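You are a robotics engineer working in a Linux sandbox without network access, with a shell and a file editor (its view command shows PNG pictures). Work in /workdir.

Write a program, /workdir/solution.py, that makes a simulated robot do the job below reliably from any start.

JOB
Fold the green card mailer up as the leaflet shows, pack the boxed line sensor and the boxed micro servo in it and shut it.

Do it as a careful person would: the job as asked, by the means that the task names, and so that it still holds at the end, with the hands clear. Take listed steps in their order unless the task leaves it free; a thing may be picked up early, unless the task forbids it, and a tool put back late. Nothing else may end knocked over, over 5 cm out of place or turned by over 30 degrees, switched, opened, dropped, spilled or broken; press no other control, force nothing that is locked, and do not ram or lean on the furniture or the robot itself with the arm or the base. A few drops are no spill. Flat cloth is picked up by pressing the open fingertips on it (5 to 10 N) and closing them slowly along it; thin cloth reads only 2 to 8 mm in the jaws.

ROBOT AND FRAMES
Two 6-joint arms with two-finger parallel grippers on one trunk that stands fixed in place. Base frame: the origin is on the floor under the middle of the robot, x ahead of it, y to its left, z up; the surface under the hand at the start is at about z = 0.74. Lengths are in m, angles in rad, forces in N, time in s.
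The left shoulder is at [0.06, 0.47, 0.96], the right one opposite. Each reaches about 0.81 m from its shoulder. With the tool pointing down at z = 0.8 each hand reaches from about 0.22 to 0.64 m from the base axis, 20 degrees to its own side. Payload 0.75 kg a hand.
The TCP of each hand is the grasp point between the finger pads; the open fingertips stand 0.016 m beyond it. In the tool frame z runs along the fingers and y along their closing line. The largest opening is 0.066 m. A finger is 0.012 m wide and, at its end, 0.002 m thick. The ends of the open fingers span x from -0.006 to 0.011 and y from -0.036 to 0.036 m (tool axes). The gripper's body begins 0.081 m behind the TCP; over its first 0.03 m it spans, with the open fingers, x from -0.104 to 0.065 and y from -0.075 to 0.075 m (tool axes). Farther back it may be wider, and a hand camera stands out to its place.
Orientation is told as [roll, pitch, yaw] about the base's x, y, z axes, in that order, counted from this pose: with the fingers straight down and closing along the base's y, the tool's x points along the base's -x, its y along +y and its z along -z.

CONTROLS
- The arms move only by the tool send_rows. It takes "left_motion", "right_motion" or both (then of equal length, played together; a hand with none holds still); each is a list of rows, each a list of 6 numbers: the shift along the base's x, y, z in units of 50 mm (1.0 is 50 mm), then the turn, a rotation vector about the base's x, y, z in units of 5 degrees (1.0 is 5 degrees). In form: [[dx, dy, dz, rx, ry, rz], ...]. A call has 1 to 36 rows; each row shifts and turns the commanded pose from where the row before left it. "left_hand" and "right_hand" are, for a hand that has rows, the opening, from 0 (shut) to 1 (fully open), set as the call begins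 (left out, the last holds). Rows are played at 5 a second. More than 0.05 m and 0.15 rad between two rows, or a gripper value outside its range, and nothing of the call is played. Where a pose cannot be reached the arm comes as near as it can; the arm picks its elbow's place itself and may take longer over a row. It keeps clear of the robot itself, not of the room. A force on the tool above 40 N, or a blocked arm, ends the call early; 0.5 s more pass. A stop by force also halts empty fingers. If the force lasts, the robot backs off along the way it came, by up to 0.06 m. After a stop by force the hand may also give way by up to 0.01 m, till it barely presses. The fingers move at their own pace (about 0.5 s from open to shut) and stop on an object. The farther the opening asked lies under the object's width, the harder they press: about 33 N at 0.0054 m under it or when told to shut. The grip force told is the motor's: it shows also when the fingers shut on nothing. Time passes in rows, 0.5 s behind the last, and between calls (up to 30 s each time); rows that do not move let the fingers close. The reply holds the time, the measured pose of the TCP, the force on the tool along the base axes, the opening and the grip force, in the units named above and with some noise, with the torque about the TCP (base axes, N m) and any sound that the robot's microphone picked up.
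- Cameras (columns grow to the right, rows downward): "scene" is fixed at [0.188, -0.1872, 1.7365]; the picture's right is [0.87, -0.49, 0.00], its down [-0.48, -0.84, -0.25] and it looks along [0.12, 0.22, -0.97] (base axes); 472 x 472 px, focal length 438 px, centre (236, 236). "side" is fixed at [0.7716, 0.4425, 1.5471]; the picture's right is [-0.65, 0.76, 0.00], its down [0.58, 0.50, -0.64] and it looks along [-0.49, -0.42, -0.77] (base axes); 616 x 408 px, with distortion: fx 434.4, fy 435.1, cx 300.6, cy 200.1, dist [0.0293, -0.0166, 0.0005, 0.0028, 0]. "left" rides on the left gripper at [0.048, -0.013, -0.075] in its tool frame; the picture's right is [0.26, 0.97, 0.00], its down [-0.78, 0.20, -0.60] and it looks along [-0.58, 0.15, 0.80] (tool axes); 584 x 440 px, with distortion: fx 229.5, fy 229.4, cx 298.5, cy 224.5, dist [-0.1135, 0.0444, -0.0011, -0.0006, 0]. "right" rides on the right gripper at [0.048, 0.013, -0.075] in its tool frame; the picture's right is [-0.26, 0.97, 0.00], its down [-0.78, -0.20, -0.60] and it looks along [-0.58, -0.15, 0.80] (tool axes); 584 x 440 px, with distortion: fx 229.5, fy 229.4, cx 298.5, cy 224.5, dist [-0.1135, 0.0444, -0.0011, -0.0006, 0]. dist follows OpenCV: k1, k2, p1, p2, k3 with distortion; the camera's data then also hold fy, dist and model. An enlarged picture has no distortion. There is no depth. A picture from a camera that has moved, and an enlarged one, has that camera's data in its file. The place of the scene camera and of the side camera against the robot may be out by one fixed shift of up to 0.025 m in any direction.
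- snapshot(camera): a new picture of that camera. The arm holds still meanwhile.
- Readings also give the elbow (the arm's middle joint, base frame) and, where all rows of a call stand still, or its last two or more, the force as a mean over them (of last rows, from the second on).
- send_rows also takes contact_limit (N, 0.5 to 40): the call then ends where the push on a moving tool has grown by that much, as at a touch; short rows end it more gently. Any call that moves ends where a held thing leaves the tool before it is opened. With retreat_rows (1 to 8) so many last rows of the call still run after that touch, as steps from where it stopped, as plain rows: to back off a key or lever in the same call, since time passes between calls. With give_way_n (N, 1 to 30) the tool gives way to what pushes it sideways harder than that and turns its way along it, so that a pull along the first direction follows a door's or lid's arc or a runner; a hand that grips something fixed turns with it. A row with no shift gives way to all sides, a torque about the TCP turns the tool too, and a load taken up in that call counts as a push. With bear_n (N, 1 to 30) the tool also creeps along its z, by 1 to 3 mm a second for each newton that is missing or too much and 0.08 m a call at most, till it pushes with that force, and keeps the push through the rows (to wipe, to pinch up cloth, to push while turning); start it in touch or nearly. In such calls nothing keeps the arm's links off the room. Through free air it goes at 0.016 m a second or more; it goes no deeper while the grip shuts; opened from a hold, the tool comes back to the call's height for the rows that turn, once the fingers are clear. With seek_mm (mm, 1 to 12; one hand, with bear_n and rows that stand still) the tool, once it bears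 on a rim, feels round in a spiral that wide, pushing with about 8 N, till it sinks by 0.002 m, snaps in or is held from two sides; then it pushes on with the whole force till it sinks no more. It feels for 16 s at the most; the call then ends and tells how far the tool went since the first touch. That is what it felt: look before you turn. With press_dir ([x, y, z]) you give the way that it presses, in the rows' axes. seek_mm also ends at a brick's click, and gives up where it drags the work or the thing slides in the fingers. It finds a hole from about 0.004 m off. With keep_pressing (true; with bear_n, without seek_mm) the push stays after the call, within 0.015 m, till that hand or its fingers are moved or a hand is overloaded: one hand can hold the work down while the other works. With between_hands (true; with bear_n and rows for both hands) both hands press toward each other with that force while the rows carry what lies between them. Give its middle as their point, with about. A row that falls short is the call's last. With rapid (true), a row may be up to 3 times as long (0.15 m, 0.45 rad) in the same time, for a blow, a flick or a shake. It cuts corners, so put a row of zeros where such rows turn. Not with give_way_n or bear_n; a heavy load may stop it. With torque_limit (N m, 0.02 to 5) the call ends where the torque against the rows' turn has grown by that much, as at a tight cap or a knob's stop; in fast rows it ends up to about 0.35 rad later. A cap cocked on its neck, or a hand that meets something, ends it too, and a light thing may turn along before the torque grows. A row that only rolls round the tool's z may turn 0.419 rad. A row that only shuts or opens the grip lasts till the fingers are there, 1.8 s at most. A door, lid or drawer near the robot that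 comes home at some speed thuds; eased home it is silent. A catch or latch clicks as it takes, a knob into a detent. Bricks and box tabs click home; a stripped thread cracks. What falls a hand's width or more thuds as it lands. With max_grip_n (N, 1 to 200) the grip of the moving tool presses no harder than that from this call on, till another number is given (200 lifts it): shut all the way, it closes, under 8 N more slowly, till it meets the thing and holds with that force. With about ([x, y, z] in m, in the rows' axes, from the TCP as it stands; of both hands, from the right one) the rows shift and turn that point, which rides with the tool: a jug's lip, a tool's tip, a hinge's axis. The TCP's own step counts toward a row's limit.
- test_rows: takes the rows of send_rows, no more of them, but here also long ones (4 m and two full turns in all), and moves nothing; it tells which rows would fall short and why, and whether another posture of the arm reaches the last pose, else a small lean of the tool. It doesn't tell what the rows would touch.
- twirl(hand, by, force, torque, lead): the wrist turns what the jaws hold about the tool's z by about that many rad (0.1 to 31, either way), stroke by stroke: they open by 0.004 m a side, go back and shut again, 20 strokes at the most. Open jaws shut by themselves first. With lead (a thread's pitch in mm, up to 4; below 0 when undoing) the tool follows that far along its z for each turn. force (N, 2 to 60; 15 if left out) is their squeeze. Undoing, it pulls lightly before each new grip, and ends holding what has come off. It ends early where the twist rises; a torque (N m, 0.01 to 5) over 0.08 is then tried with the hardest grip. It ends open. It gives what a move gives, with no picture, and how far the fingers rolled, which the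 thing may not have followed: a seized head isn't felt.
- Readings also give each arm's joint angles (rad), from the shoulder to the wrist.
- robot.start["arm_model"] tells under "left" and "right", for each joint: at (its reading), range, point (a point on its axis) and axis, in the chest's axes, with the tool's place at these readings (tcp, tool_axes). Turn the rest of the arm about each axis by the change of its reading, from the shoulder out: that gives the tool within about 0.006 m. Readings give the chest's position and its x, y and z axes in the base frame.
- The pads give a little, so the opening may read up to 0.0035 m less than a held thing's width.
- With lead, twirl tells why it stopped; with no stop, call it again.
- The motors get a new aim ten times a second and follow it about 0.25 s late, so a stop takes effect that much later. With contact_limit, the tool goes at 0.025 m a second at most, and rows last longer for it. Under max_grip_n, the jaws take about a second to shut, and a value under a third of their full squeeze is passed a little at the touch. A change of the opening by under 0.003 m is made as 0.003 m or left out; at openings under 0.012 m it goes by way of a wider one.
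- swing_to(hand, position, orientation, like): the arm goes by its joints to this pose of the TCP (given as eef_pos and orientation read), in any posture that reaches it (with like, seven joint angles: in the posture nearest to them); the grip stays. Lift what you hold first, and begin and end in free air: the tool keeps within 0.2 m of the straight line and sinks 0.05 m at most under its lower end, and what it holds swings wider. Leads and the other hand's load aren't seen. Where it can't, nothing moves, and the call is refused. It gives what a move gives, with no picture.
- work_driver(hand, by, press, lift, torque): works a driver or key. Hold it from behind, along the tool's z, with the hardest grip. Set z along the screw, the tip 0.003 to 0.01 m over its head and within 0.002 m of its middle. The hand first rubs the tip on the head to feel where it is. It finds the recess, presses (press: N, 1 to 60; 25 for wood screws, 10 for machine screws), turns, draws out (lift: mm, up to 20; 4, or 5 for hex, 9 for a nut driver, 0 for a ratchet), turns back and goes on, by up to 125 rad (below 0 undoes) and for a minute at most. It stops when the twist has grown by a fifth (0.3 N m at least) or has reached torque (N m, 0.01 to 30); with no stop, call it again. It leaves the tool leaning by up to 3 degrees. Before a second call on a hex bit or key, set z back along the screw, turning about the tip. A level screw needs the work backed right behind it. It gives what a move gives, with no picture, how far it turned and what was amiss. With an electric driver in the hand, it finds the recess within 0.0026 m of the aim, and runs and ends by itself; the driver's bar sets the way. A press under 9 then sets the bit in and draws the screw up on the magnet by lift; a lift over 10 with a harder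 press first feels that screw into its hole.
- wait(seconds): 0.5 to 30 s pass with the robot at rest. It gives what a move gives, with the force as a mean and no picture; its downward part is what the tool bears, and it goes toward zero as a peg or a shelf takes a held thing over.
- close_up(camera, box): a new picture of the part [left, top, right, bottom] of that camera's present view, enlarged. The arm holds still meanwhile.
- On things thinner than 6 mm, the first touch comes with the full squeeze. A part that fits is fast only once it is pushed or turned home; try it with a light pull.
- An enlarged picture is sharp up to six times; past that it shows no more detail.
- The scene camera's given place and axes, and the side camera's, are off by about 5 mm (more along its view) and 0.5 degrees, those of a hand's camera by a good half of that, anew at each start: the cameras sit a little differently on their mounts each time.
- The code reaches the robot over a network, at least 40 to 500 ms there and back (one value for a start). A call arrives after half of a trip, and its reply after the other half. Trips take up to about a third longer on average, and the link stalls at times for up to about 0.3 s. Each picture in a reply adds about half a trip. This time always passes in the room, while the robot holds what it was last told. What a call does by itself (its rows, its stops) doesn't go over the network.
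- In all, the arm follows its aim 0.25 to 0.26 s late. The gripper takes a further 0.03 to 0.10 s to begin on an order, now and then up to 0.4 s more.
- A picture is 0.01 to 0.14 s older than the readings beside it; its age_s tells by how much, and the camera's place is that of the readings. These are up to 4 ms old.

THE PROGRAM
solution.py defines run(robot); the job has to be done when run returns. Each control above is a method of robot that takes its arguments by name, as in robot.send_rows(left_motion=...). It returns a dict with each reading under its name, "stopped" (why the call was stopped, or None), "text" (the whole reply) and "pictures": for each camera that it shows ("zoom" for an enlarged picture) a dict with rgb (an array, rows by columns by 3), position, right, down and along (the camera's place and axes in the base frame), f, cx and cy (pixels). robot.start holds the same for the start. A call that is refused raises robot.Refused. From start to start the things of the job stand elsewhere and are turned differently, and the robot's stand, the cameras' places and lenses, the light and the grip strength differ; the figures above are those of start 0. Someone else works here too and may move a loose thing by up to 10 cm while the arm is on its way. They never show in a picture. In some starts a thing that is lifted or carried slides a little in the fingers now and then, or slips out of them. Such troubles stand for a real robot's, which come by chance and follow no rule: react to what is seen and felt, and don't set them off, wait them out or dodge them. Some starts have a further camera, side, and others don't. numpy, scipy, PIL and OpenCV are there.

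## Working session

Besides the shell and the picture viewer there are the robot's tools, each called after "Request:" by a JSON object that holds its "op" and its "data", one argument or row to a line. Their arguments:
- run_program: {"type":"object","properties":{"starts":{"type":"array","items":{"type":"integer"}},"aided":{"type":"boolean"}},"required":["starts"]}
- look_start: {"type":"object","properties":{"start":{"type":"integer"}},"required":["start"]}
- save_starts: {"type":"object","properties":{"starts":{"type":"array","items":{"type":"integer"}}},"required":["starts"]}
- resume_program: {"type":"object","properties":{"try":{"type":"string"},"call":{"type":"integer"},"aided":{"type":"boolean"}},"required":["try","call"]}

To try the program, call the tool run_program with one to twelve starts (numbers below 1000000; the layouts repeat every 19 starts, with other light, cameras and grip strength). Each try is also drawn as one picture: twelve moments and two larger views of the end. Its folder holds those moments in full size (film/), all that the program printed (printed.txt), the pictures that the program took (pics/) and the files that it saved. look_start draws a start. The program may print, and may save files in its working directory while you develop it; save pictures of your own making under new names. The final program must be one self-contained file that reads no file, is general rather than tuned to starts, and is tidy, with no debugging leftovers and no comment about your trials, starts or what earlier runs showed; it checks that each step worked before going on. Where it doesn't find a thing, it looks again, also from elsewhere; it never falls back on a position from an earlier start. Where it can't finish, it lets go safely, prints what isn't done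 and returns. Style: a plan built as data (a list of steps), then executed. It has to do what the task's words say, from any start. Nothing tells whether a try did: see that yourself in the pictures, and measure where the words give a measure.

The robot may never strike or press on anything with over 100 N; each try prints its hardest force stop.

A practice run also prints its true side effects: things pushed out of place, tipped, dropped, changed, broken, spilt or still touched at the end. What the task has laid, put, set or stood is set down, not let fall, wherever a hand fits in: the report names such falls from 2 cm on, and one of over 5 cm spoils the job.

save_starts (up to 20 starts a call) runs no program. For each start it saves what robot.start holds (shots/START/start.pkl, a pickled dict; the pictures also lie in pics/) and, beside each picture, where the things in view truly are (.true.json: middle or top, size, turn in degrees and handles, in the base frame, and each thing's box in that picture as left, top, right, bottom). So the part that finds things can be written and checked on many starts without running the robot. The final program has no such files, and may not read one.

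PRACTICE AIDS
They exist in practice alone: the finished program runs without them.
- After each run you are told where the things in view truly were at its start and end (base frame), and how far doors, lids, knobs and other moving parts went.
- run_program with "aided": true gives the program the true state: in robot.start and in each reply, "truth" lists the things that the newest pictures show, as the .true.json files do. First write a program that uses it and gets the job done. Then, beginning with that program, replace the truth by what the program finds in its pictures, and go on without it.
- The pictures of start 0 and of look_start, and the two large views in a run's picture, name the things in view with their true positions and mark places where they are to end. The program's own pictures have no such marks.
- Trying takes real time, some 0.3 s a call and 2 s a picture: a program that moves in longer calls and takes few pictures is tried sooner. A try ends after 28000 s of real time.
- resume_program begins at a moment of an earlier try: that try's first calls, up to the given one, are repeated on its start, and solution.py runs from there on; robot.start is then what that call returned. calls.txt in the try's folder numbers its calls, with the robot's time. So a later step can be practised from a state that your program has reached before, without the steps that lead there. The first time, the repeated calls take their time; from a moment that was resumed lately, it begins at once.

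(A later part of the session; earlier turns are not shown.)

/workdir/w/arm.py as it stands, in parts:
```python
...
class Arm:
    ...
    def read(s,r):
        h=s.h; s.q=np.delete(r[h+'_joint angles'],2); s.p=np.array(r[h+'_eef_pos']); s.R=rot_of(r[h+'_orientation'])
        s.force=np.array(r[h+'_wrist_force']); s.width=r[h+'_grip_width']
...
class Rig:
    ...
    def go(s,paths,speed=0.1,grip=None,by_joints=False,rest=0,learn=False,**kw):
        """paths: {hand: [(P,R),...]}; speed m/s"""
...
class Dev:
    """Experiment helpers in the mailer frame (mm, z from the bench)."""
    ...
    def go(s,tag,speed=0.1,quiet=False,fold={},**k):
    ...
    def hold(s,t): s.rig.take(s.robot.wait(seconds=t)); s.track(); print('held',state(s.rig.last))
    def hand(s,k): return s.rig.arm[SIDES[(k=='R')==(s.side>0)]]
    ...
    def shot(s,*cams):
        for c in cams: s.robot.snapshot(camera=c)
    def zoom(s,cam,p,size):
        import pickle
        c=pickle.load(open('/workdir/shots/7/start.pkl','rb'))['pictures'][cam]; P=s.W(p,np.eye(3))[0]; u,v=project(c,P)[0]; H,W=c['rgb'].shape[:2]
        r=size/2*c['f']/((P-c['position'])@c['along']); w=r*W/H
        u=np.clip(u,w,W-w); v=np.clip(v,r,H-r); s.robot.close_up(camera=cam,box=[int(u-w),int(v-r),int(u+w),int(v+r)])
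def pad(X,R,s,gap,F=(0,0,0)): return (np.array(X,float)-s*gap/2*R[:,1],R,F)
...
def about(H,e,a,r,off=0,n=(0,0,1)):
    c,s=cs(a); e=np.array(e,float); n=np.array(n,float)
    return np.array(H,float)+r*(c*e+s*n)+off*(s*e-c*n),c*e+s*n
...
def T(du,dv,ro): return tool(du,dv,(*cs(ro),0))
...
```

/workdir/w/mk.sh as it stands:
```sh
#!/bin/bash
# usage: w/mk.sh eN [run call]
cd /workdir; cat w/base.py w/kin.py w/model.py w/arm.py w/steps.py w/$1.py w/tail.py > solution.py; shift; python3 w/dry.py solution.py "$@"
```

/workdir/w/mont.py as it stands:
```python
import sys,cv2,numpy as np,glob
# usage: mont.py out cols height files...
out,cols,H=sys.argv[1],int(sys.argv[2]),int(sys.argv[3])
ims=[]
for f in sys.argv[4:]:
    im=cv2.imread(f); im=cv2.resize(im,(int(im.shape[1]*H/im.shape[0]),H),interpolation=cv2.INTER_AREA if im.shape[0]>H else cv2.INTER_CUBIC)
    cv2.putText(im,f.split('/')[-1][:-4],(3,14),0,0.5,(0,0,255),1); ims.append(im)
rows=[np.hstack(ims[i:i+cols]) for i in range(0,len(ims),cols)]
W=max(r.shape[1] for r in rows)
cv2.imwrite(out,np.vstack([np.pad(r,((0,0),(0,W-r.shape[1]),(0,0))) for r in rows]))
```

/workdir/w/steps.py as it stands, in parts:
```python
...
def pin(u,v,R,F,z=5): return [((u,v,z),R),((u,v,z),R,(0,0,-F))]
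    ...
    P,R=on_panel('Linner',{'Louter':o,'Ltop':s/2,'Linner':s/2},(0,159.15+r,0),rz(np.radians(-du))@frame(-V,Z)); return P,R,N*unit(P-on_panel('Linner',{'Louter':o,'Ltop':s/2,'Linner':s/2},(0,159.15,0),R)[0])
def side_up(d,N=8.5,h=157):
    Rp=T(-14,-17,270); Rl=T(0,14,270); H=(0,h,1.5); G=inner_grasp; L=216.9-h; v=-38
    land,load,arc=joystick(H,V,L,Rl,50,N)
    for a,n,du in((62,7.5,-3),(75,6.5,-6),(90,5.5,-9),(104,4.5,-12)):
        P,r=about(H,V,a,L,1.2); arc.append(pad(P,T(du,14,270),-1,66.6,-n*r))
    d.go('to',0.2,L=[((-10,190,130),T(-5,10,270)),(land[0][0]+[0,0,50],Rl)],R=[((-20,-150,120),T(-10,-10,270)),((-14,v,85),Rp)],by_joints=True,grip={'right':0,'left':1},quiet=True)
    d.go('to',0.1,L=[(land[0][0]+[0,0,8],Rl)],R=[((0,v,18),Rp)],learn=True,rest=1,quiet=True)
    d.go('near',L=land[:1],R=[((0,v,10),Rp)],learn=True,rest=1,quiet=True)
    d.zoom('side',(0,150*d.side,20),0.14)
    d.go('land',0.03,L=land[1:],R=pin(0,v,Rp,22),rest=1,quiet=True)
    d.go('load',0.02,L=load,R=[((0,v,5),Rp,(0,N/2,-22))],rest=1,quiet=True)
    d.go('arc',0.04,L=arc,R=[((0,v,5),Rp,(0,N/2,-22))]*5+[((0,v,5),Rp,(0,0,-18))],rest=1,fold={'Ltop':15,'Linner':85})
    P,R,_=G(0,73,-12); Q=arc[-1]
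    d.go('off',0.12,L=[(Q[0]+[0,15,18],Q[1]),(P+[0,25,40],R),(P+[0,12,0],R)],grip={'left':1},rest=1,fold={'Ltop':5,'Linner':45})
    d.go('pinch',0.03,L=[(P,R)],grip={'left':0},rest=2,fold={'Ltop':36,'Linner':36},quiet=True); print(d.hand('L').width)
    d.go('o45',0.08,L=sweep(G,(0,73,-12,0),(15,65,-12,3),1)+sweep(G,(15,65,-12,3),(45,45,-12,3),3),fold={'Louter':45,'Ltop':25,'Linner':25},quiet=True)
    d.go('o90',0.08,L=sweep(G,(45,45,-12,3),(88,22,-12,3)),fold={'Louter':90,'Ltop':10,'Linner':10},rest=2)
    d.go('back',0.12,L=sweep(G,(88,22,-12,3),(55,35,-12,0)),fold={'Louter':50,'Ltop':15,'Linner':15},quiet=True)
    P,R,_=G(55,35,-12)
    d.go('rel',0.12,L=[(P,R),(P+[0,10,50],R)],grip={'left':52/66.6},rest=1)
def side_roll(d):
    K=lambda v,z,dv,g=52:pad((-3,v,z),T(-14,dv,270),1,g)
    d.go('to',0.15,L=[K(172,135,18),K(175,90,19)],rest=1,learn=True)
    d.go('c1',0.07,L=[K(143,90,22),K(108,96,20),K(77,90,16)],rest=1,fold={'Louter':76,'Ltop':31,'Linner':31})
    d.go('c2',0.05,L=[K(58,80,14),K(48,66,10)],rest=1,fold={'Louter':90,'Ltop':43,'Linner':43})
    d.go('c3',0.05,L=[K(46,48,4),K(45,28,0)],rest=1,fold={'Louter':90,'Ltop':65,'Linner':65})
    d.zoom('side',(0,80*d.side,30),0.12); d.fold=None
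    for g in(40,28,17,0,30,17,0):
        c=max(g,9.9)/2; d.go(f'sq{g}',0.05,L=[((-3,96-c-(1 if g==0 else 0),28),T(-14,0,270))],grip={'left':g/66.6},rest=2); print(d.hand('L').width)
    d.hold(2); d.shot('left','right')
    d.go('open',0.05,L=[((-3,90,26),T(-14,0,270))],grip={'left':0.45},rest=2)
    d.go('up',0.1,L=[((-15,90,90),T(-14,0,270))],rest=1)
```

```bash
cd /workdir; python3 - <<'E'
s=open('w/steps.py').read()
s=s.replace("""    d.go('c3',0.05,L=[K(46,48,4),K(45,28,0)]""","""    Rp=T(-14,-17,270); d.go('unpin',0.12,R=[((0,-38,8),Rp),((-12,-45,80),Rp),((-15,-90,90),Rp)],quiet=True)
    d.go('c3',0.05,L=[K(46,48,4),K(45,28,0)]""")
open('w/steps.py','w').write(s)
E
w/mk.sh e20 029_start7 94
```

```text
sim time 299from 247.2
pinch n=4 rfinger-Rinner=-3 r[0.73 0.45 1.97 0.21 0.39 -2.65]
o45 n=4 rfinger-Rinner=-2 r[0.89 0.49 1.66 -0.26 0.87 -2.17]
o90 n=6 rfinger-Rinner=1 r[1.05 0.81 1.07 -0.43 1.46 -2.09]
back n=4 rfinger-Rinner=-1 r[0.90 0.49 1.63 -0.26 0.90 -2.16]
```

Request:
{"op": "resume_program", "data": {
  "try": "029_start7",
  "call": 94,
  "aided": true
}}

```text
start 7: the program ran to its end; ended at 302 s after 33 calls; force stops 0; side effects: post box right side is still touched; post box right roll is still touched; post box right inner is still touched; picture: runs/033_start7/film.png
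truly, at the start (base frame, m): green card mailer middle [0.355, 0.01, 0.741], turned -90.0 degrees; boxed line sensor middle [0.456, -0.285, 0.748], turned -122.0 degrees; green card mailer inside top [0.359, 0.01, 0.743], turned -90.0 degrees; boxed micro servo middle [0.414, 0.328, 0.748], turned -103.0 degrees; green card mailer left outer wall middle [0.355, 0.133, 0.741], turned to -0.0 degrees (shut 90.0, open 0.0); green card mailer left wall top middle [0.355, 0.166, 0.741], turned to 0.0 degrees (shut 90.0, open 0.0); green card mailer left front ear middle [0.273, 0.124, 0.741], turned to -0.0 degrees (shut 90.0, open 0.0); green card mailer left inner wall middle [0.355, 0.199, 0.741], turned to 0.0 degrees (shut 90.0, open 0.0); green card mailer left back ear middle [0.437, 0.124, 0.741], turned to 0.0 degrees (shut 90.0, open 0.0); green card mailer right wall top middle [0.355, -0.145, 0.741], turned to 0.0 degrees (shut 90.0, open 0.0); green card mailer right outer wall middle [0.355, -0.113, 0.741], turned to -0.0 degrees (shut 90.0, open 0.0); green card mailer right inner wall middle [0.355, -0.178, 0.741], turned to 0.0 degrees (shut 90.0, open 0.0); green card mailer right front ear middle [0.273, -0.103, 0.741], turned to -0.0 degrees (shut 90.0, open 0.0); green card mailer front wall middle [0.272, 0.01, 0.741], turned to 0.0 degrees (shut 90.0, open 0.0); green card mailer right back ear middle [0.438, -0.103, 0.741], turned to 0.0 degrees (shut 90.0, open 0.0); green card mailer back wall middle [0.439, 0.01, 0.741], turned to -0.0 degrees (shut 90.0, open 0.0)
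truly, at the end (base frame, m): green card mailer middle [0.37, 0.0, 0.808], turned -87.0 degrees; boxed line sensor middle [0.456, -0.285, 0.748], turned -122.0 degrees; green card mailer inside top [0.374, 0.0, 0.809], turned -87.0 degrees; boxed micro servo middle [0.414, 0.328, 0.748], turned -103.0 degrees; green card mailer right inner wall middle [0.374, -0.075, 0.85], turned to 125.3 degrees (shut 90.0, open 0.0); green card mailer right outer wall middle [0.375, -0.096, 0.828], turned to 88.6 degrees (shut 90.0, open 0.0); green card mailer left outer wall middle [0.364, 0.122, 0.82], turned to -0.3 degrees (shut 90.0, open 0.0); green card mailer right front ear middle [0.34, -0.094, 0.83], turned to 89.2 degrees (shut 90.0, open 0.0); green card mailer right wall top middle [0.375, -0.1, 0.86], turned to -0.8 degrees (shut 90.0, open 0.0); green card mailer left front ear middle [0.331, 0.088, 0.848], turned to 82.6 degrees (shut 90.0, open 0.0); green card mailer left wall top middle [0.362, 0.155, 0.823], turned to 0.0 degrees (shut 90.0, open 0.0); green card mailer left back ear middle [0.405, 0.093, 0.85], turned to 78.2 degrees (shut 90.0, open 0.0); green card mailer right back ear middle [0.414, -0.091, 0.832], turned to 89.0 degrees (shut 90.0, open 0.0); green card mailer left inner wall middle [0.361, 0.187, 0.826], turned to 0.1 degrees (shut 90.0, open 0.0); green card mailer front wall middle [0.312, -0.006, 0.837], turned to 80.8 degrees (shut 90.0, open 0.0); green card mailer back wall middle [0.433, 0.0, 0.836], turned to 74.0 degrees (shut 90.0, open 0.0)
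truly, parts that move: green card mailer left outer wall turns from 90 (shut) to 0 (open) degrees: -0 at the start, -0.3 to 0.5 on the way, -0.3 at the end; green card mailer left wall top turns from 90 (shut) to 0 (open) degrees: 0 at the start, 0 to 0 on the way, 0 at the end; green card mailer left front ear turns from 90 (shut) to 0 (open) degrees: -0 at the start, -0 to 82.8 on the way, 82.6 at the end; green card mailer left inner wall turns from 90 (shut) to 0 (open) degrees: 0 at the start, 0 to 0.1 on the way, 0.1 at the end; green card mailer left back ear turns from 90 (shut) to 0 (open) degrees: 0 at the start, 0 to 78.3 on the way, 78.2 at the end; green card mailer right wall top turns from 90 (shut) to 0 (open) degrees: 0 at the start, -1.8 to 10.6 on the way, -0.8 at the end; green card mailer right outer wall turns from 90 (shut) to 0 (open) degrees: -0 at the start, -0.1 to 90.2 on the way, 88.6 at the end; green card mailer right inner wall turns from 90 (shut) to 0 (open) degrees: 0 at the start, -0.3 to 125.3 on the way, 125.3 at the end

rel r[-0.6 -141.0 140.9]e[-1 -2 1]F[-0 1 -2] M[384 17 741]-88/0 Lbackear=78 Lfrontear=83 Llidwing=28 Rfrontear=83 Rinner=38 Rlidwing=1 back=74 front=82 lid=5
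to r[-3.8 -200.4 83.5]e[-3 -1 1]F[0 1 1] M[384 17 741]-88/0 Lbackear=78 Lfrontear=83 Llidwing=28 Rfrontear=83 Rinner=38 Router=41 back=74 front=82 lid=5
c1 r[0.1 -104.4 80.9]e[1 -2 -2]F[-2 -4 1] M[384 17 741]-88/0 Lbackear=78 Lfrontear=83 Rbackear=84 Rfrontear=86 Rinner=67 Rlidwing=1 Router=74 Rtop=6 back=73 front=81
c2 r[0.9 -74.6 60.7]e[3 -1 -1]F[-2 -5 2] M[384 17 741]-88/0 Lbackear=78 Lfrontear=83 Rbackear=90 Rfrontear=90 Rinner=86 Rlidwing=1 Router=90 Rtop=11 back=73 front=81
c3 r[-0.4 -70.4 29.3]e[3 1 1]F[-2 -4 3] M[384 19 741]-88/0 Lbackear=78 Lfrontear=83 Llidwing=29 Rbackear=88 Rfrontear=88 Rinner=112 Rlidwing=1 Router=85 Rtop=8 back=73 front=81
sq40 r[-1.7 -73.0 28.4]e[1 3 0]F[2 4 -1] M[384 19 749]-88/4 Lbackear=78 Lfrontear=83 Llidwing=29 Rbackear=89 Rfrontear=89 Rinner=124 Router=88 Rtop=-2 back=74 front=81
0.0479
sq28 r[-1.8 -80.0 28.4]e[1 2 0]F[3 5 -2] M[384 13 751]-88/6 Lbackear=78 Lfrontear=83 Llidwing=29 Rbackear=89 Rfrontear=89 Rinner=124 Router=88 Rtop=-1 back=74 front=81
0.0479
sq17 r[-2.5 -84.4 28.3]e[0 3 0]F[3 5 -0] M[384 9 752]-88/7 Lbackear=78 Lfrontear=83 Llidwing=29 Rbackear=89 Rfrontear=89 Rinner=124 Router=88 Rtop=-1 back=74 front=81
0.0476
sq0 r[-2.0 -86.6 28.1]e[1 3 0]F[2 5 -0] M[384 7 752]-88/7 Lbackear=78 Lfrontear=83 Llidwing=29 Rbackear=89 Rfrontear=89 Rinner=125 Router=88 Rtop=-1 back=74 front=81
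0.0476
sq30 r[-1.4 -81.5 28.1]e[2 -1 0]F[-3 -4 1] M[384 12 752]-87/6 Lbackear=78 Lfrontear=83 Llidwing=29 Rbackear=89 Rfrontear=89 Rinner=125 Router=88 Rtop=-1 back=74 front=81
0.0476
sq17 r[-2.0 -87.3 27.6]e[1 0 -0]F[2 4 -2] M[384 6 752]-87/6 Lbackear=78 Lfrontear=83 Llidwing=29 Rbackear=89 Rfrontear=89 Rinner=125 Router=88 Rtop=-1 back=74 front=81
0.0473
sq0 r[-2.0 -89.2 27.3]e[1 1 -1]F[2 5 -2] M[384 4 752]-87/6 Lbackear=78 Lfrontear=83 Llidwing=29 Rbackear=89 Rfrontear=89 Rinner=125 Router=88 Rtop=-1 back=74 front=81
0.0473
held M[384 4 752]-87/6 Lbackear=78 Lfrontear=83 Llidwing=29 Rbackear=89 Rfrontear=89 Rinner=125 Router=88 Rtop=-1 back=74 front=81
open r[-0.7 -90.0 27.6]e[2 0 2]F[-0 1 1] M[385 4 752]-87/7 Lbackear=78 Lfrontear=83 Llidwing=29 Rbackear=89 Rfrontear=89 Rinner=125 Router=88 Rtop=-1 back=74 front=81
up r[-15.2 -92.7 83.6]e[-0 -3 -6]F[-0 1 -3] M[370 0 807]-87/6 Lbackear=78 Lfrontear=83 Rbackear=89 Rfrontear=89 Rinner=125 Router=89 Rtop=-1 back=74 front=81
```

```bash
cd /workdir
python3 - <<'E'
s=open('w/steps.py').read()
a=s.index('def side_up')
s=s[:a]+'''def side_up(d,N=6,lift=15):
    Rp=T(-14,-17,270); Rl=T(0,14,270); v=-38; e=216.9
    K=lambda y,z,F=(0,0,0),R=Rl,g=66.6:pad((0,y,z),R,-1,g,F); P=lambda f,n=22:[((0,v,5),Rp,(0,f,-n))]
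    d.go('to',0.2,L=[((-10,190,130),T(-5,10,270)),K(e+3,57)],R=[((-20,-150,120),T(-10,-10,270)),((-14,v,85),Rp)],by_joints=True,grip={'right':0,'left':1},quiet=True)
    d.go('to',0.1,L=[K(e+3,15)],R=[((0,v,18),Rp)],learn=True,rest=1,quiet=True)
    d.go('near',L=[K(e+3,7)],R=[((0,v,10),Rp)],learn=True,rest=1,quiet=True)
    d.zoom('side',(0,150*d.side,20),0.14)
    d.go('land',0.03,L=[K(e+3,0,(0,0,-4))],R=pin(0,v,Rp,22),rest=1,quiet=True)
    d.go('load',0.02,L=[K(e,0,(0,-N,-2))],R=P(N/2),rest=1,quiet=True)
    d.go('mini',0.02,L=[K(e-1.5,lift,(0,-N,0))],rest=4)
    d.go('back',0.04,L=[K(e+6,lift),K(e+5,5),K(e+3,0,(0,0,-3))],R=P(0),rest=1)
    d.go('in',0.02,L=[K(e-2,0,(0,-2.5,-1))],rest=1)
    def A(a,r,n,f,du=0,dv=14,g=66.6):
        X,t=about((0,93.3,1.5),V,a,r,1.5); return pad(X,T(du,dv,270),-1,g,-n*t+f*np.cross(U,t))
    d.go('a15',0.04,L=[A(5,121,2.5,1),A(15,120,2.5,1.3)],rest=1,fold={'Louter':17})
    d.go('a35',0.04,L=[A(25,119,2,1.3),A(35,118,1,1)],rest=1,fold={'Louter':37})
    d.go('a90',0.1,L=[A(50,112,0,.5,-4),A(65,104,0,.5,-8,16),A(80,95,0,1,-12,20,60),A(90,90,0,1.5,-12,24,50)],grip={'left':50/66.6},rest=1,fold={'Louter':90})
    def B(a,f): X,t=about((0,93.3,60.5),V,90+a,29,1.5); return pad(X,T(-12,24,270),-1,50,f*np.cross(U,t))
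    d.go('t25',0.04,L=[B(10,3),B(25,5)],R=P(3),rest=1,fold={'Ltop':25})
    d.go('t55',0.04,L=[B(40,4),B(55,3)],R=P(1),rest=1,fold={'Ltop':55})
    d.go('rel',0.12,L=[B(20,0),A(80,105,0,0,-12,20,50),A(62,135,0,0,-12,18,50),pad((-3,165,135),T(-14,18,270),1,48)],R=P(0,16),grip={'left':48/66.6},rest=1,fold={'Louter':45,'Ltop':25})
def side_roll(d):
    K=lambda v,z,dv,g=48:pad((-3,v,z),T(-14,dv,270),1,g)
    d.go('to',0.15,L=[K(178,120,18),K(178,90,19)],rest=1,learn=True,quiet=True)
    d.go('c1',0.07,L=[K(143,90,22),K(108,96,20),K(77,90,16)],rest=1,fold={'Louter':88,'Ltop':40,'Linner':5})
    d.go('c2',0.05,L=[K(60,80,12),K(52,64,6)],rest=1,fold={'Louter':90,'Ltop':85,'Linner':5})
    Rp=T(-14,-17,270); d.go('unpin',0.12,R=[((0,-38,8),Rp),((-12,-45,80),Rp),((-15,-90,90),Rp)],quiet=True)
    d.go('c3',0.05,L=[K(52,46,2)],rest=1,fold={'Louter':90,'Ltop':90,'Linner':25})
    d.go('c4',0.05,L=[K(58,28,0,38)],grip={'left':38/66.6},rest=1,fold={'Louter':90,'Ltop':90,'Linner':50})
    d.zoom('side',(0,80*d.side,30),0.12); f=d.fold; d.fold=None
    for g in(28,17,0):
        c=max(g,9.9)/2; d.go(f'sq{g}',0.05,L=[((-3,96-c-(1 if g==0 else 0),28),T(-14,0,270))],grip={'left':g/66.6},rest=2); print(d.hand('L').width)
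    d.hold(2); d.shot('left','right')
    d.go('open',0.05,L=[((-3,90,28),T(-14,0,270))],grip={'left':0.45},rest=2)
    d.go('up',0.1,L=[((-15,90,90),T(-14,0,270))],rest=1); d.fold=f; d.go('up',0.1,L=[((-15,130,110),T(-14,0,270))],fold={'Linner':90},quiet=True)
'''
open('w/steps.py','w').write(s)
E
w/mk.sh e20 029_start7 94
```

```text
sim time 297from 247.2
a90 n=6 rfinger-Rinner=-3 r[0.86 0.45 1.73 0.22 0.55 -2.58]
```

Request:
{"op": "resume_program", "data": {
  "try": "029_start7",
  "call": 94,
  "aided": true
}}

```text
start 7: the program ran to its end; ended at 304 s after 34 calls; force stops 0; side effects: post box right side is still touched; post box right inner is still touched; post box front is still touched; picture: runs/034_start7/film.png
truly, at the start (base frame, m): green card mailer middle [0.355, 0.01, 0.741], turned -90.0 degrees; boxed line sensor middle [0.456, -0.285, 0.748], turned -122.0 degrees; green card mailer inside top [0.359, 0.01, 0.743], turned -90.0 degrees; boxed micro servo middle [0.414, 0.328, 0.748], turned -103.0 degrees; green card mailer left outer wall middle [0.355, 0.133, 0.741], turned to -0.0 degrees (shut 90.0, open 0.0); green card mailer left wall top middle [0.355, 0.166, 0.741], turned to 0.0 degrees (shut 90.0, open 0.0); green card mailer left front ear middle [0.273, 0.124, 0.741], turned to -0.0 degrees (shut 90.0, open 0.0); green card mailer left inner wall middle [0.355, 0.199, 0.741], turned to 0.0 degrees (shut 90.0, open 0.0); green card mailer left back ear middle [0.437, 0.124, 0.741], turned to 0.0 degrees (shut 90.0, open 0.0); green card mailer right wall top middle [0.355, -0.145, 0.741], turned to 0.0 degrees (shut 90.0, open 0.0); green card mailer right outer wall middle [0.355, -0.113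, 0.741], turned to -0.0 degrees (shut 90.0, open 0.0); green card mailer right inner wall middle [0.355, -0.178, 0.741], turned to 0.0 degrees (shut 90.0, open 0.0); green card mailer right front ear middle [0.273, -0.103, 0.741], turned to -0.0 degrees (shut 90.0, open 0.0); green card mailer front wall middle [0.272, 0.01, 0.741], turned to 0.0 degrees (shut 90.0, open 0.0); green card mailer right back ear middle [0.438, -0.103, 0.741], turned to 0.0 degrees (shut 90.0, open 0.0); green card mailer back wall middle [0.439, 0.01, 0.741], turned to -0.0 degrees (shut 90.0, open 0.0)
truly, at the end (base frame, m): green card mailer middle [0.349, -0.034, 0.802], turned -80.0 degrees; boxed line sensor middle [0.456, -0.285, 0.748], turned -122.0 degrees; green card mailer inside top [0.353, -0.033, 0.801], turned -80.0 degrees; boxed micro servo middle [0.414, 0.328, 0.748], turned -103.0 degrees; green card mailer right front ear middle [0.35, -0.115, 0.864], turned to 89.0 degrees (shut 90.0, open 0.0); green card mailer right inner wall middle [0.382, -0.094, 0.849], turned to 98.7 degrees (shut 90.0, open 0.0); green card mailer right outer wall middle [0.38, -0.118, 0.844], turned to 88.2 degrees (shut 90.0, open 0.0); green card mailer right wall top middle [0.396, -0.108, 0.87], turned to 45.6 degrees (shut 90.0, open 0.0); green card mailer right back ear middle [0.412, -0.111, 0.826], turned to 89.0 degrees (shut 90.0, open 0.0); green card mailer left front ear middle [0.318, 0.062, 0.831], turned to 82.5 degrees (shut 90.0, open 0.0); green card mailer left back ear middle [0.381, 0.068, 0.792], turned to 78.1 degrees (shut 90.0, open 0.0); green card mailer left outer wall middle [0.328, 0.086, 0.781], turned to 1.6 degrees (shut 90.0, open 0.0); green card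 mailer left wall top middle [0.323, 0.118, 0.776], turned to 0.4 degrees (shut 90.0, open 0.0); green card mailer left lid wing middle [0.442, 0.095, 0.842], turned to 28.6 degrees (shut 90.0, open 0.0); green card mailer left inner wall middle [0.318, 0.149, 0.771], turned to 0.2 degrees (shut 90.0, open 0.0); green card mailer front wall middle [0.313, -0.03, 0.858], turned to 79.2 degrees (shut 90.0, open 0.0)
truly, parts that move: green card mailer left outer wall turns from 90 (shut) to 0 (open) degrees: -0 at the start, -0 to 1.6 on the way, 1.6 at the end; green card mailer left wall top turns from 90 (shut) to 0 (open) degrees: 0 at the start, 0 to 0.4 on the way, 0.4 at the end; green card mailer left front ear turns from 90 (shut) to 0 (open) degrees: -0 at the start, -0 to 82.8 on the way, 82.5 at the end; green card mailer left inner wall turns from 90 (shut) to 0 (open) degrees: 0 at the start, 0 to 0.2 on the way, 0.2 at the end; green card mailer left back ear turns from 90 (shut) to 0 (open) degrees: 0 at the start, 0 to 78.3 on the way, 78.1 at the end; green card mailer right wall top turns from 90 (shut) to 0 (open) degrees: 0 at the start, -0.7 to 66.9 on the way, 45.6 at the end; green card mailer right outer wall turns from 90 (shut) to 0 (open) degrees: -0 at the start, -0 to 93.3 on the way, 88.2 at the end; green card mailer right inner wall turns from 90 (shut) to 0 (open) degrees: 0 at the start, 0 to 116.2 on the way, 98.7 at the end
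=1 Router=86 Rtop=8 back=73 front=82
t25 l[-3.2 40.7 3.5]e[-3 3 -1]F[5 -5 13] r[-9.8 -53.5 98.3]e[-8 6 1]F[-1 -6 2] M[381 18 741]-88/0 Lbackear=78 Lfrontear=83 Rbackear=98 Rfrontear=106 Rinner=10 Rlidwing=1 Router=92 Rtop=15 back=73 front=82
t55 l[-3.6 40.9 3.4]e[-4 3 -2]F[5 -7 12] r[-7.4 -44.1 89.0]e[-5 3 1]F[-1 -3 5] M[380 19 741]-88/0 Lbackear=78 Lfrontear=83 Rbackear=98 Rfrontear=103 Rinner=13 Rlidwing=1 Router=92 Rtop=42 back=73 front=81 lid=5
rel l[-3.4 41.2 3.5]e[-3 3 -1]F[2 -6 9] r[-0.8 -188.6 128.3]e[0 -1 0]F[2 2 -1] M[379 20 741]-88/0 Lbackear=78 Lfrontear=83 Llidwing=29 Rfrontear=83 Rinner=1 Rlidwing=1 Rtop=18 back=74 front=81 lid=5
c1 r[-1.9 -102.4 82.0]e[-0 -2 -2]F[-2 -4 2] M[379 21 741]-88/0 Lbackear=78 Lfrontear=83 Rbackear=92 Rfrontear=90 Rinner=4 Rlidwing=1 Router=90 Rtop=27 back=73 front=81
c2 r[-0.4 -78.1 62.3]e[2 -2 1]F[-2 -6 3] M[379 21 741]-88/0 Lbackear=78 Lfrontear=83 Rbackear=107 Rfrontear=111 Rinner=24 Rlidwing=1 Router=93 Rtop=64 back=74 front=80
c3 r[-0.5 -75.1 49.0]e[2 1 4]F[-2 -3 3] M[379 23 741]-88/0 Lbackear=78 Lfrontear=83 Llidwing=29 Rbackear=103 Rfrontear=106 Rinner=59 Rlidwing=1 Router=93 Rtop=58 back=74 front=80
c4 r[-1.9 -76.0 32.2]e[1 1 4]F[-2 -5 4] M[379 21 741]-88/0 Lbackear=78 Lfrontear=83 Llidwing=29 Rbackear=96 Rfrontear=96 Rinner=88 Rlidwing=1 Router=91 Rtop=51 back=74 front=80
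STOPPED stopped in row 3 (right hand): the held thing left the tool; the commanded pose is now the measured one
sq28 r[0.5 -76.4 29.5]e[4 6 2]F[-0 1 7] M[380 25 741]-87/0 Lbackear=78 Lfrontear=83 Llidwing=29 Rbackear=89 Rfrontear=89 Rinner=106 Rlidwing=1 Router=89 Rtop=44 back=75 front=80
0.0286
sq17 r[-0.7 -81.2 29.2]e[2 6 1]F[1 2 3] M[379 27 741]-86/0 Lbackear=78 Lfrontear=83 Llidwing=29 Rbackear=89 Rfrontear=89 Rinner=114 Rlidwing=1 Router=90 Rtop=46 back=75 front=80
0.0199
sq0 r[-0.5 -84.1 29.1]e[2 6 1]F[2 3 2] M[378 27 742]-85/0 Lbackear=78 Lfrontear=83 Llidwing=29 Rbackear=89 Rfrontear=89 Rinner=116 Rlidwing=1 Router=90 Rtop=47 back=76 front=80
0.0179
held M[378 27 743]-85/1 Lbackear=78 Lfrontear=83 Llidwing=29 Rbackear=89 Rfrontear=89 Rinner=116 Rlidwing=1 Router=90 Rtop=48 back=77 front=80
open r[0.0 -84.6 29.3]e[3 5 1]F[2 3 -2] M[379 22 741]-85/0 Lbackear=78 Lfrontear=82 Llidwing=29 Rbackear=89 Rfrontear=89 Rinner=104 Rlidwing=1 Router=89 Rtop=46 back=77 front=80
up r[-11.8 -83.4 90.8]e[3 7 1]F[2 4 -2] M[353 12 789]-84/30 Lbackear=78 Lfrontear=82 Llidwing=29 Louter=1 Rbackear=89 Rfrontear=89 Rinner=100 Router=88 Rtop=46 front=80
```

```bash
cd /workdir; head -7 runs/034_start7/printed.txt | cut -c1-230; cd runs/034_start7; ls pics; python3 /workdir/w/mont.py /workdir/w/m.png 2 440 pics/*zoom.png $(ls pics/*_left.png | head -1) $(ls pics/*_right.png | head -1)
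```

```text
mini r[-5.3 -179.8 18.0]e[-5 3 -5]F[-1 -9 -2] M[386 12 741]-87/0 Lbackear=78 Lfrontear=83 Rbackear=61 Rfrontear=83 Rinner=2 Router=3 Rtop=2 back=84 front=83 lid=6
back l[-2.8 42.3 3.1]e[-3 4 -2]F[5 -7 13] r[-0.1 -189.1 8.7]e[-0 -1 1]F[-4 -5 8] M[384 15 741]-87/0 Lbackear=78 Lfrontear=83 Louter=1 Rbackear=61 Rfrontear=82 Rinner=1 Rtop=1 back=83 front=83 lid=5
in r[0.2 -182.6 8.5]e[0 -0 0]F[-4 -8 9] M[384 16 741]-87/0 Lbackear=78 Lfrontear=83 Louter=1 Rbackear=61 Rfrontear=82 Rinner=1 Rtop=1 back=83 front=83 lid=5
a15 r[-0.9 -177.5 37.7]e[-1 -0 -1]F[0 -3 -2] M[383 16 741]-87/0 Lbackear=78 Lfrontear=83 Rbackear=61 Rfrontear=82 Rinner=8 Rlidwing=1 Router=7 Rtop=8 back=83 front=83
a35 r[-0.6 -159.6 74.2]e[-1 -1 -2]F[3 -3 -3] M[383 16 741]-87/0 Lbackear=78 Lfrontear=83 Rbackear=62 Rfrontear=82 Rinner=11 Rlidwing=1 Router=23 Rtop=12 back=81 front=83
a90 r[-4.9 -70.0 103.0]e[-3 2 2]F[-0 -1 2] M[383 17 741]-87/0 Lbackear=78 Lfrontear=83 Rbackear=88 Rfrontear=89 Rinner=6 Rlidwing=1 Router=86 Rtop=8 back=73 front=82
t25 l[-3.2 40.7 3.5]e[-3 3 -1]F[5 -5 13] r[-9.8 -53.5 98.3]e[-8 6 1]F[-1 -6 2] M[381 18 741]-88/0 Lbackear=78 Lfrontear=83 Rbackear=98 Rfrontear=106 Rinner=10 Rlidwing=1 Router=92 Rtop=15 back=73 front=82
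134_zoom.json
134_zoom.png
155_zoom.json
155_zoom.png
161_left.json
161_left.png
162_right.json
162_right.png
167_left.json
167_left.png
168_right.json
168_right.png
```

View /workdir/w/m.png

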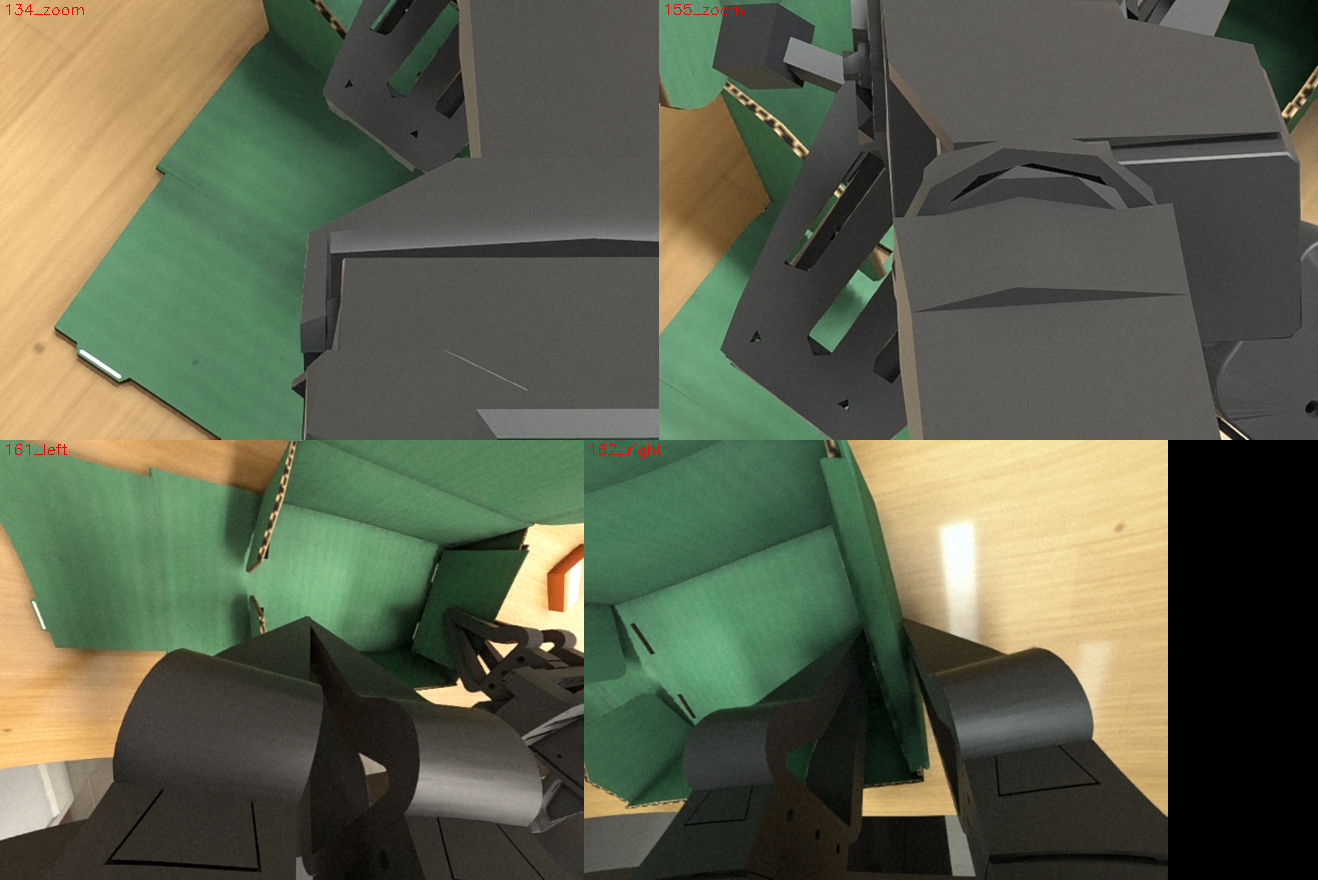

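```bash
cd /workdir
tail -12 runs/034_start7/calls.txt
cat > w/e21.py <<'E'
def main(robot):
    d=Dev(robot,run='034_start7'); d.fold=None; Rn=T(10,50,30); Rg=T(-14,0,270)
    d.go('to',0.2,L=[((-10,170,120),T(-5,20,330)),((40,200,100),T(0,45,30)),((115,170,85),T(0,50,30)),((118,75,85),Rn)],R=[((-3,-81,28),Rg)],grip={'right':28/66.6},by_joints=True,rest=1)
    d.go('nb',0.06,L=[((57,75,85),Rn)],rest=1)
    for g in(17,0):
        c=max(g,9.9)/2; d.go(f'sq{g}',0.05,R=[((-3,-96+c+(1 if g==0 else 0),28),Rg)],grip={'right':g/66.6},rest=2); print(d.hand('R').width)
    d.hold(2); d.shot('right')
    d.go('nb',0.1,L=[((100,75,85),Rn)],rest=1)
    d.go('open',0.05,R=[((-3,-90,28),Rg)],grip={'right':0.45},rest=2); d.shot('right')
E
```

```text
117 290.8 s send_rows
118 292.2 s send_rows
119 294.0 s send_rows
120 295.4 s send_rows
121 298.1 s wait
122 298.4 s snapshot
123 298.8 s snapshot
124 300.3 s send_rows
125 302.0 s send_rows
126 303.4 s send_rows
127 303.7 s snapshot
128 304.0 s snapshot
```

```bash
cd /workdir; w/mk.sh e21 034_start7 119
```

```text
sim time 310from 294.0
```

Request:
{"op": "resume_program", "data": {
  "try": "034_start7",
  "call": 119,
  "aided": true
}}

```text
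start 7: the program ran to its end; ended at 312 s after 9 calls; force stops 0; side effects: post box right side is still touched; post box right inner is still touched; picture: runs/035_start7/film.png
truly, at the start (base frame, m): green card mailer middle [0.355, 0.01, 0.741], turned -90.0 degrees; boxed line sensor middle [0.456, -0.285, 0.748], turned -122.0 degrees; green card mailer inside top [0.359, 0.01, 0.743], turned -90.0 degrees; boxed micro servo middle [0.414, 0.328, 0.748], turned -103.0 degrees; green card mailer left outer wall middle [0.355, 0.133, 0.741], turned to -0.0 degrees (shut 90.0, open 0.0); green card mailer left wall top middle [0.355, 0.166, 0.741], turned to 0.0 degrees (shut 90.0, open 0.0); green card mailer left front ear middle [0.273, 0.124, 0.741], turned to -0.0 degrees (shut 90.0, open 0.0); green card mailer left inner wall middle [0.355, 0.199, 0.741], turned to 0.0 degrees (shut 90.0, open 0.0); green card mailer left back ear middle [0.437, 0.124, 0.741], turned to 0.0 degrees (shut 90.0, open 0.0); green card mailer right wall top middle [0.355, -0.145, 0.741], turned to 0.0 degrees (shut 90.0, open 0.0); green card mailer right outer wall middle [0.355, -0.113, 0.741], turned to -0.0 degrees (shut 90.0, open 0.0); green card mailer right inner wall middle [0.355, -0.178, 0.741], turned to 0.0 degrees (shut 90.0, open 0.0); green card mailer right front ear middle [0.273, -0.103, 0.741], turned to -0.0 degrees (shut 90.0, open 0.0); green card mailer front wall middle [0.272, 0.01, 0.741], turned to 0.0 degrees (shut 90.0, open 0.0); green card mailer right back ear middle [0.438, -0.103, 0.741], turned to 0.0 degrees (shut 90.0, open 0.0); green card mailer back wall middle [0.439, 0.01, 0.741], turned to -0.0 degrees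 (shut 90.0, open 0.0)
truly, at the end (base frame, m): green card mailer middle [0.373, 0.035, 0.741], turned -77.0 degrees; boxed line sensor middle [0.456, -0.285, 0.748], turned -122.0 degrees; green card mailer inside top [0.377, 0.036, 0.743], turned -77.0 degrees; boxed micro servo middle [0.414, 0.328, 0.748], turned -103.0 degrees; green card mailer right inner wall middle [0.389, -0.038, 0.781], turned to 104.6 degrees (shut 90.0, open 0.0); green card mailer right outer wall middle [0.394, -0.057, 0.771], turned to 88.5 degrees (shut 90.0, open 0.0); green card mailer right wall top middle [0.393, -0.055, 0.803], turned to 45.4 degrees (shut 90.0, open 0.0); green card mailer right front ear middle [0.358, -0.061, 0.773], turned to 89.2 degrees (shut 90.0, open 0.0); green card mailer right back ear middle [0.428, -0.046, 0.774], turned to 89.1 degrees (shut 90.0, open 0.0); green card mailer left lid wing middle [0.408, 0.145, 0.853], turned to 32.4 degrees (shut 90.0, open 0.0); green card mailer left back ear middle [0.388, 0.135, 0.773], turned to 78.0 degrees (shut 90.0, open 0.0); green card mailer front wall middle [0.316, 0.022, 0.77], turned to 80.4 degrees (shut 90.0, open 0.0); green card mailer lid middle [0.441, 0.05, 0.852], turned to 5.5 degrees (shut 90.0, open 0.0); green card mailer right lid wing middle [0.463, -0.051, 0.852], turned to 1.2 degrees (shut 90.0, open 0.0); green card mailer back wall middle [0.431, 0.048, 0.771], turned to 79.3 degrees (shut 90.0, open 0.0); green card mailer tuck flap middle [0.448, 0.051, 0.93], turned to 0.1 degrees (shut 90.0, open 0.0)
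truly, parts that move: green card mailer left outer wall turns from 90 (shut) to 0 (open) degrees: -0 at the start, -0 to 0.9 on the way, 0.1 at the end; green card mailer left wall top turns from 90 (shut) to 0 (open) degrees: 0 at the start, 0 to 0 on the way, 0 at the end; green card mailer left front ear turns from 90 (shut) to 0 (open) degrees: -0 at the start, -0 to 82.8 on the way, 82.6 at the end; green card mailer left inner wall turns from 90 (shut) to 0 (open) degrees: 0 at the start, 0 to 0 on the way, 0 at the end; green card mailer left back ear turns from 90 (shut) to 0 (open) degrees: 0 at the start, 0 to 78.3 on the way, 78 at the end; green card mailer right wall top turns from 90 (shut) to 0 (open) degrees: 0 at the start, -0.7 to 66.9 on the way, 45.4 at the end; green card mailer right outer wall turns from 90 (shut) to 0 (open) degrees: -0 at the start, -0 to 93.3 on the way, 88.5 at the end; green card mailer right inner wall turns from 90 (shut) to 0 (open) degrees: 0 at the start, 0 to 123.4 on the way, 104.6 at the end
to l[117.6 73.2 76.5]e[-0 -2 -9]F[-4 2 1] r[0.6 -74.9 30.2]e[4 6 2]F[-3 -4 2] M[380 33 742]-85/0 Lbackear=78 Llidwing=29 Rbackear=89 Rfrontear=89 Rinner=109 Rlidwing=1 Router=89 Rtop=44 back=76 front=80 lid=5
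nb l[64.7 76.9 79.0]e[8 2 -6]F[5 -1 -2] M[373 33 742]-82/1 Lbackear=78 Llidwing=32 Rbackear=89 Rfrontear=89 Rinner=108 Rlidwing=1 Router=89 Rtop=44 back=76 front=80 lid=6
sq17 r[-0.1 -82.6 29.4]e[3 5 1]F[3 3 -2] M[369 34 742]-79/0 Lbackear=78 Llidwing=32 Rbackear=89 Rfrontear=89 Rinner=114 Rlidwing=1 Router=90 Rtop=47 back=77 front=80 lid=7
0.0193
sq0 r[1.3 -85.0 29.3]e[4 5 1]F[3 3 -2] M[370 39 745]-78/2 Lbackear=78 Llidwing=32 Rbackear=90 Rfrontear=90 Rinner=123 Rlidwing=1 Router=90 Rtop=53 back=77 front=80 lid=6
0.0095
held M[370 39 746]-79/3 Lbackear=78 Llidwing=32 Rbackear=90 Rfrontear=90 Rinner=123 Rlidwing=1 Router=90 Rtop=56 back=78 front=80 lid=6
nb l[103.0 73.5 79.4]e[3 -1 -6]F[2 -3 -2] M[370 39 747]-79/3 Lbackear=78 Llidwing=32 Rbackear=90 Rfrontear=90 Rinner=122 Rlidwing=1 Router=90 Rtop=57 back=79 front=80 lid=6
open r[1.8 -85.1 30.1]e[5 5 2]F[-4 -3 2] M[373 35 741]-77/0 Lbackear=78 Llidwing=32 Rbackear=89 Rfrontear=89 Rinner=105 Rlidwing=1 Router=88 Rtop=45 back=79 front=80 lid=6
```

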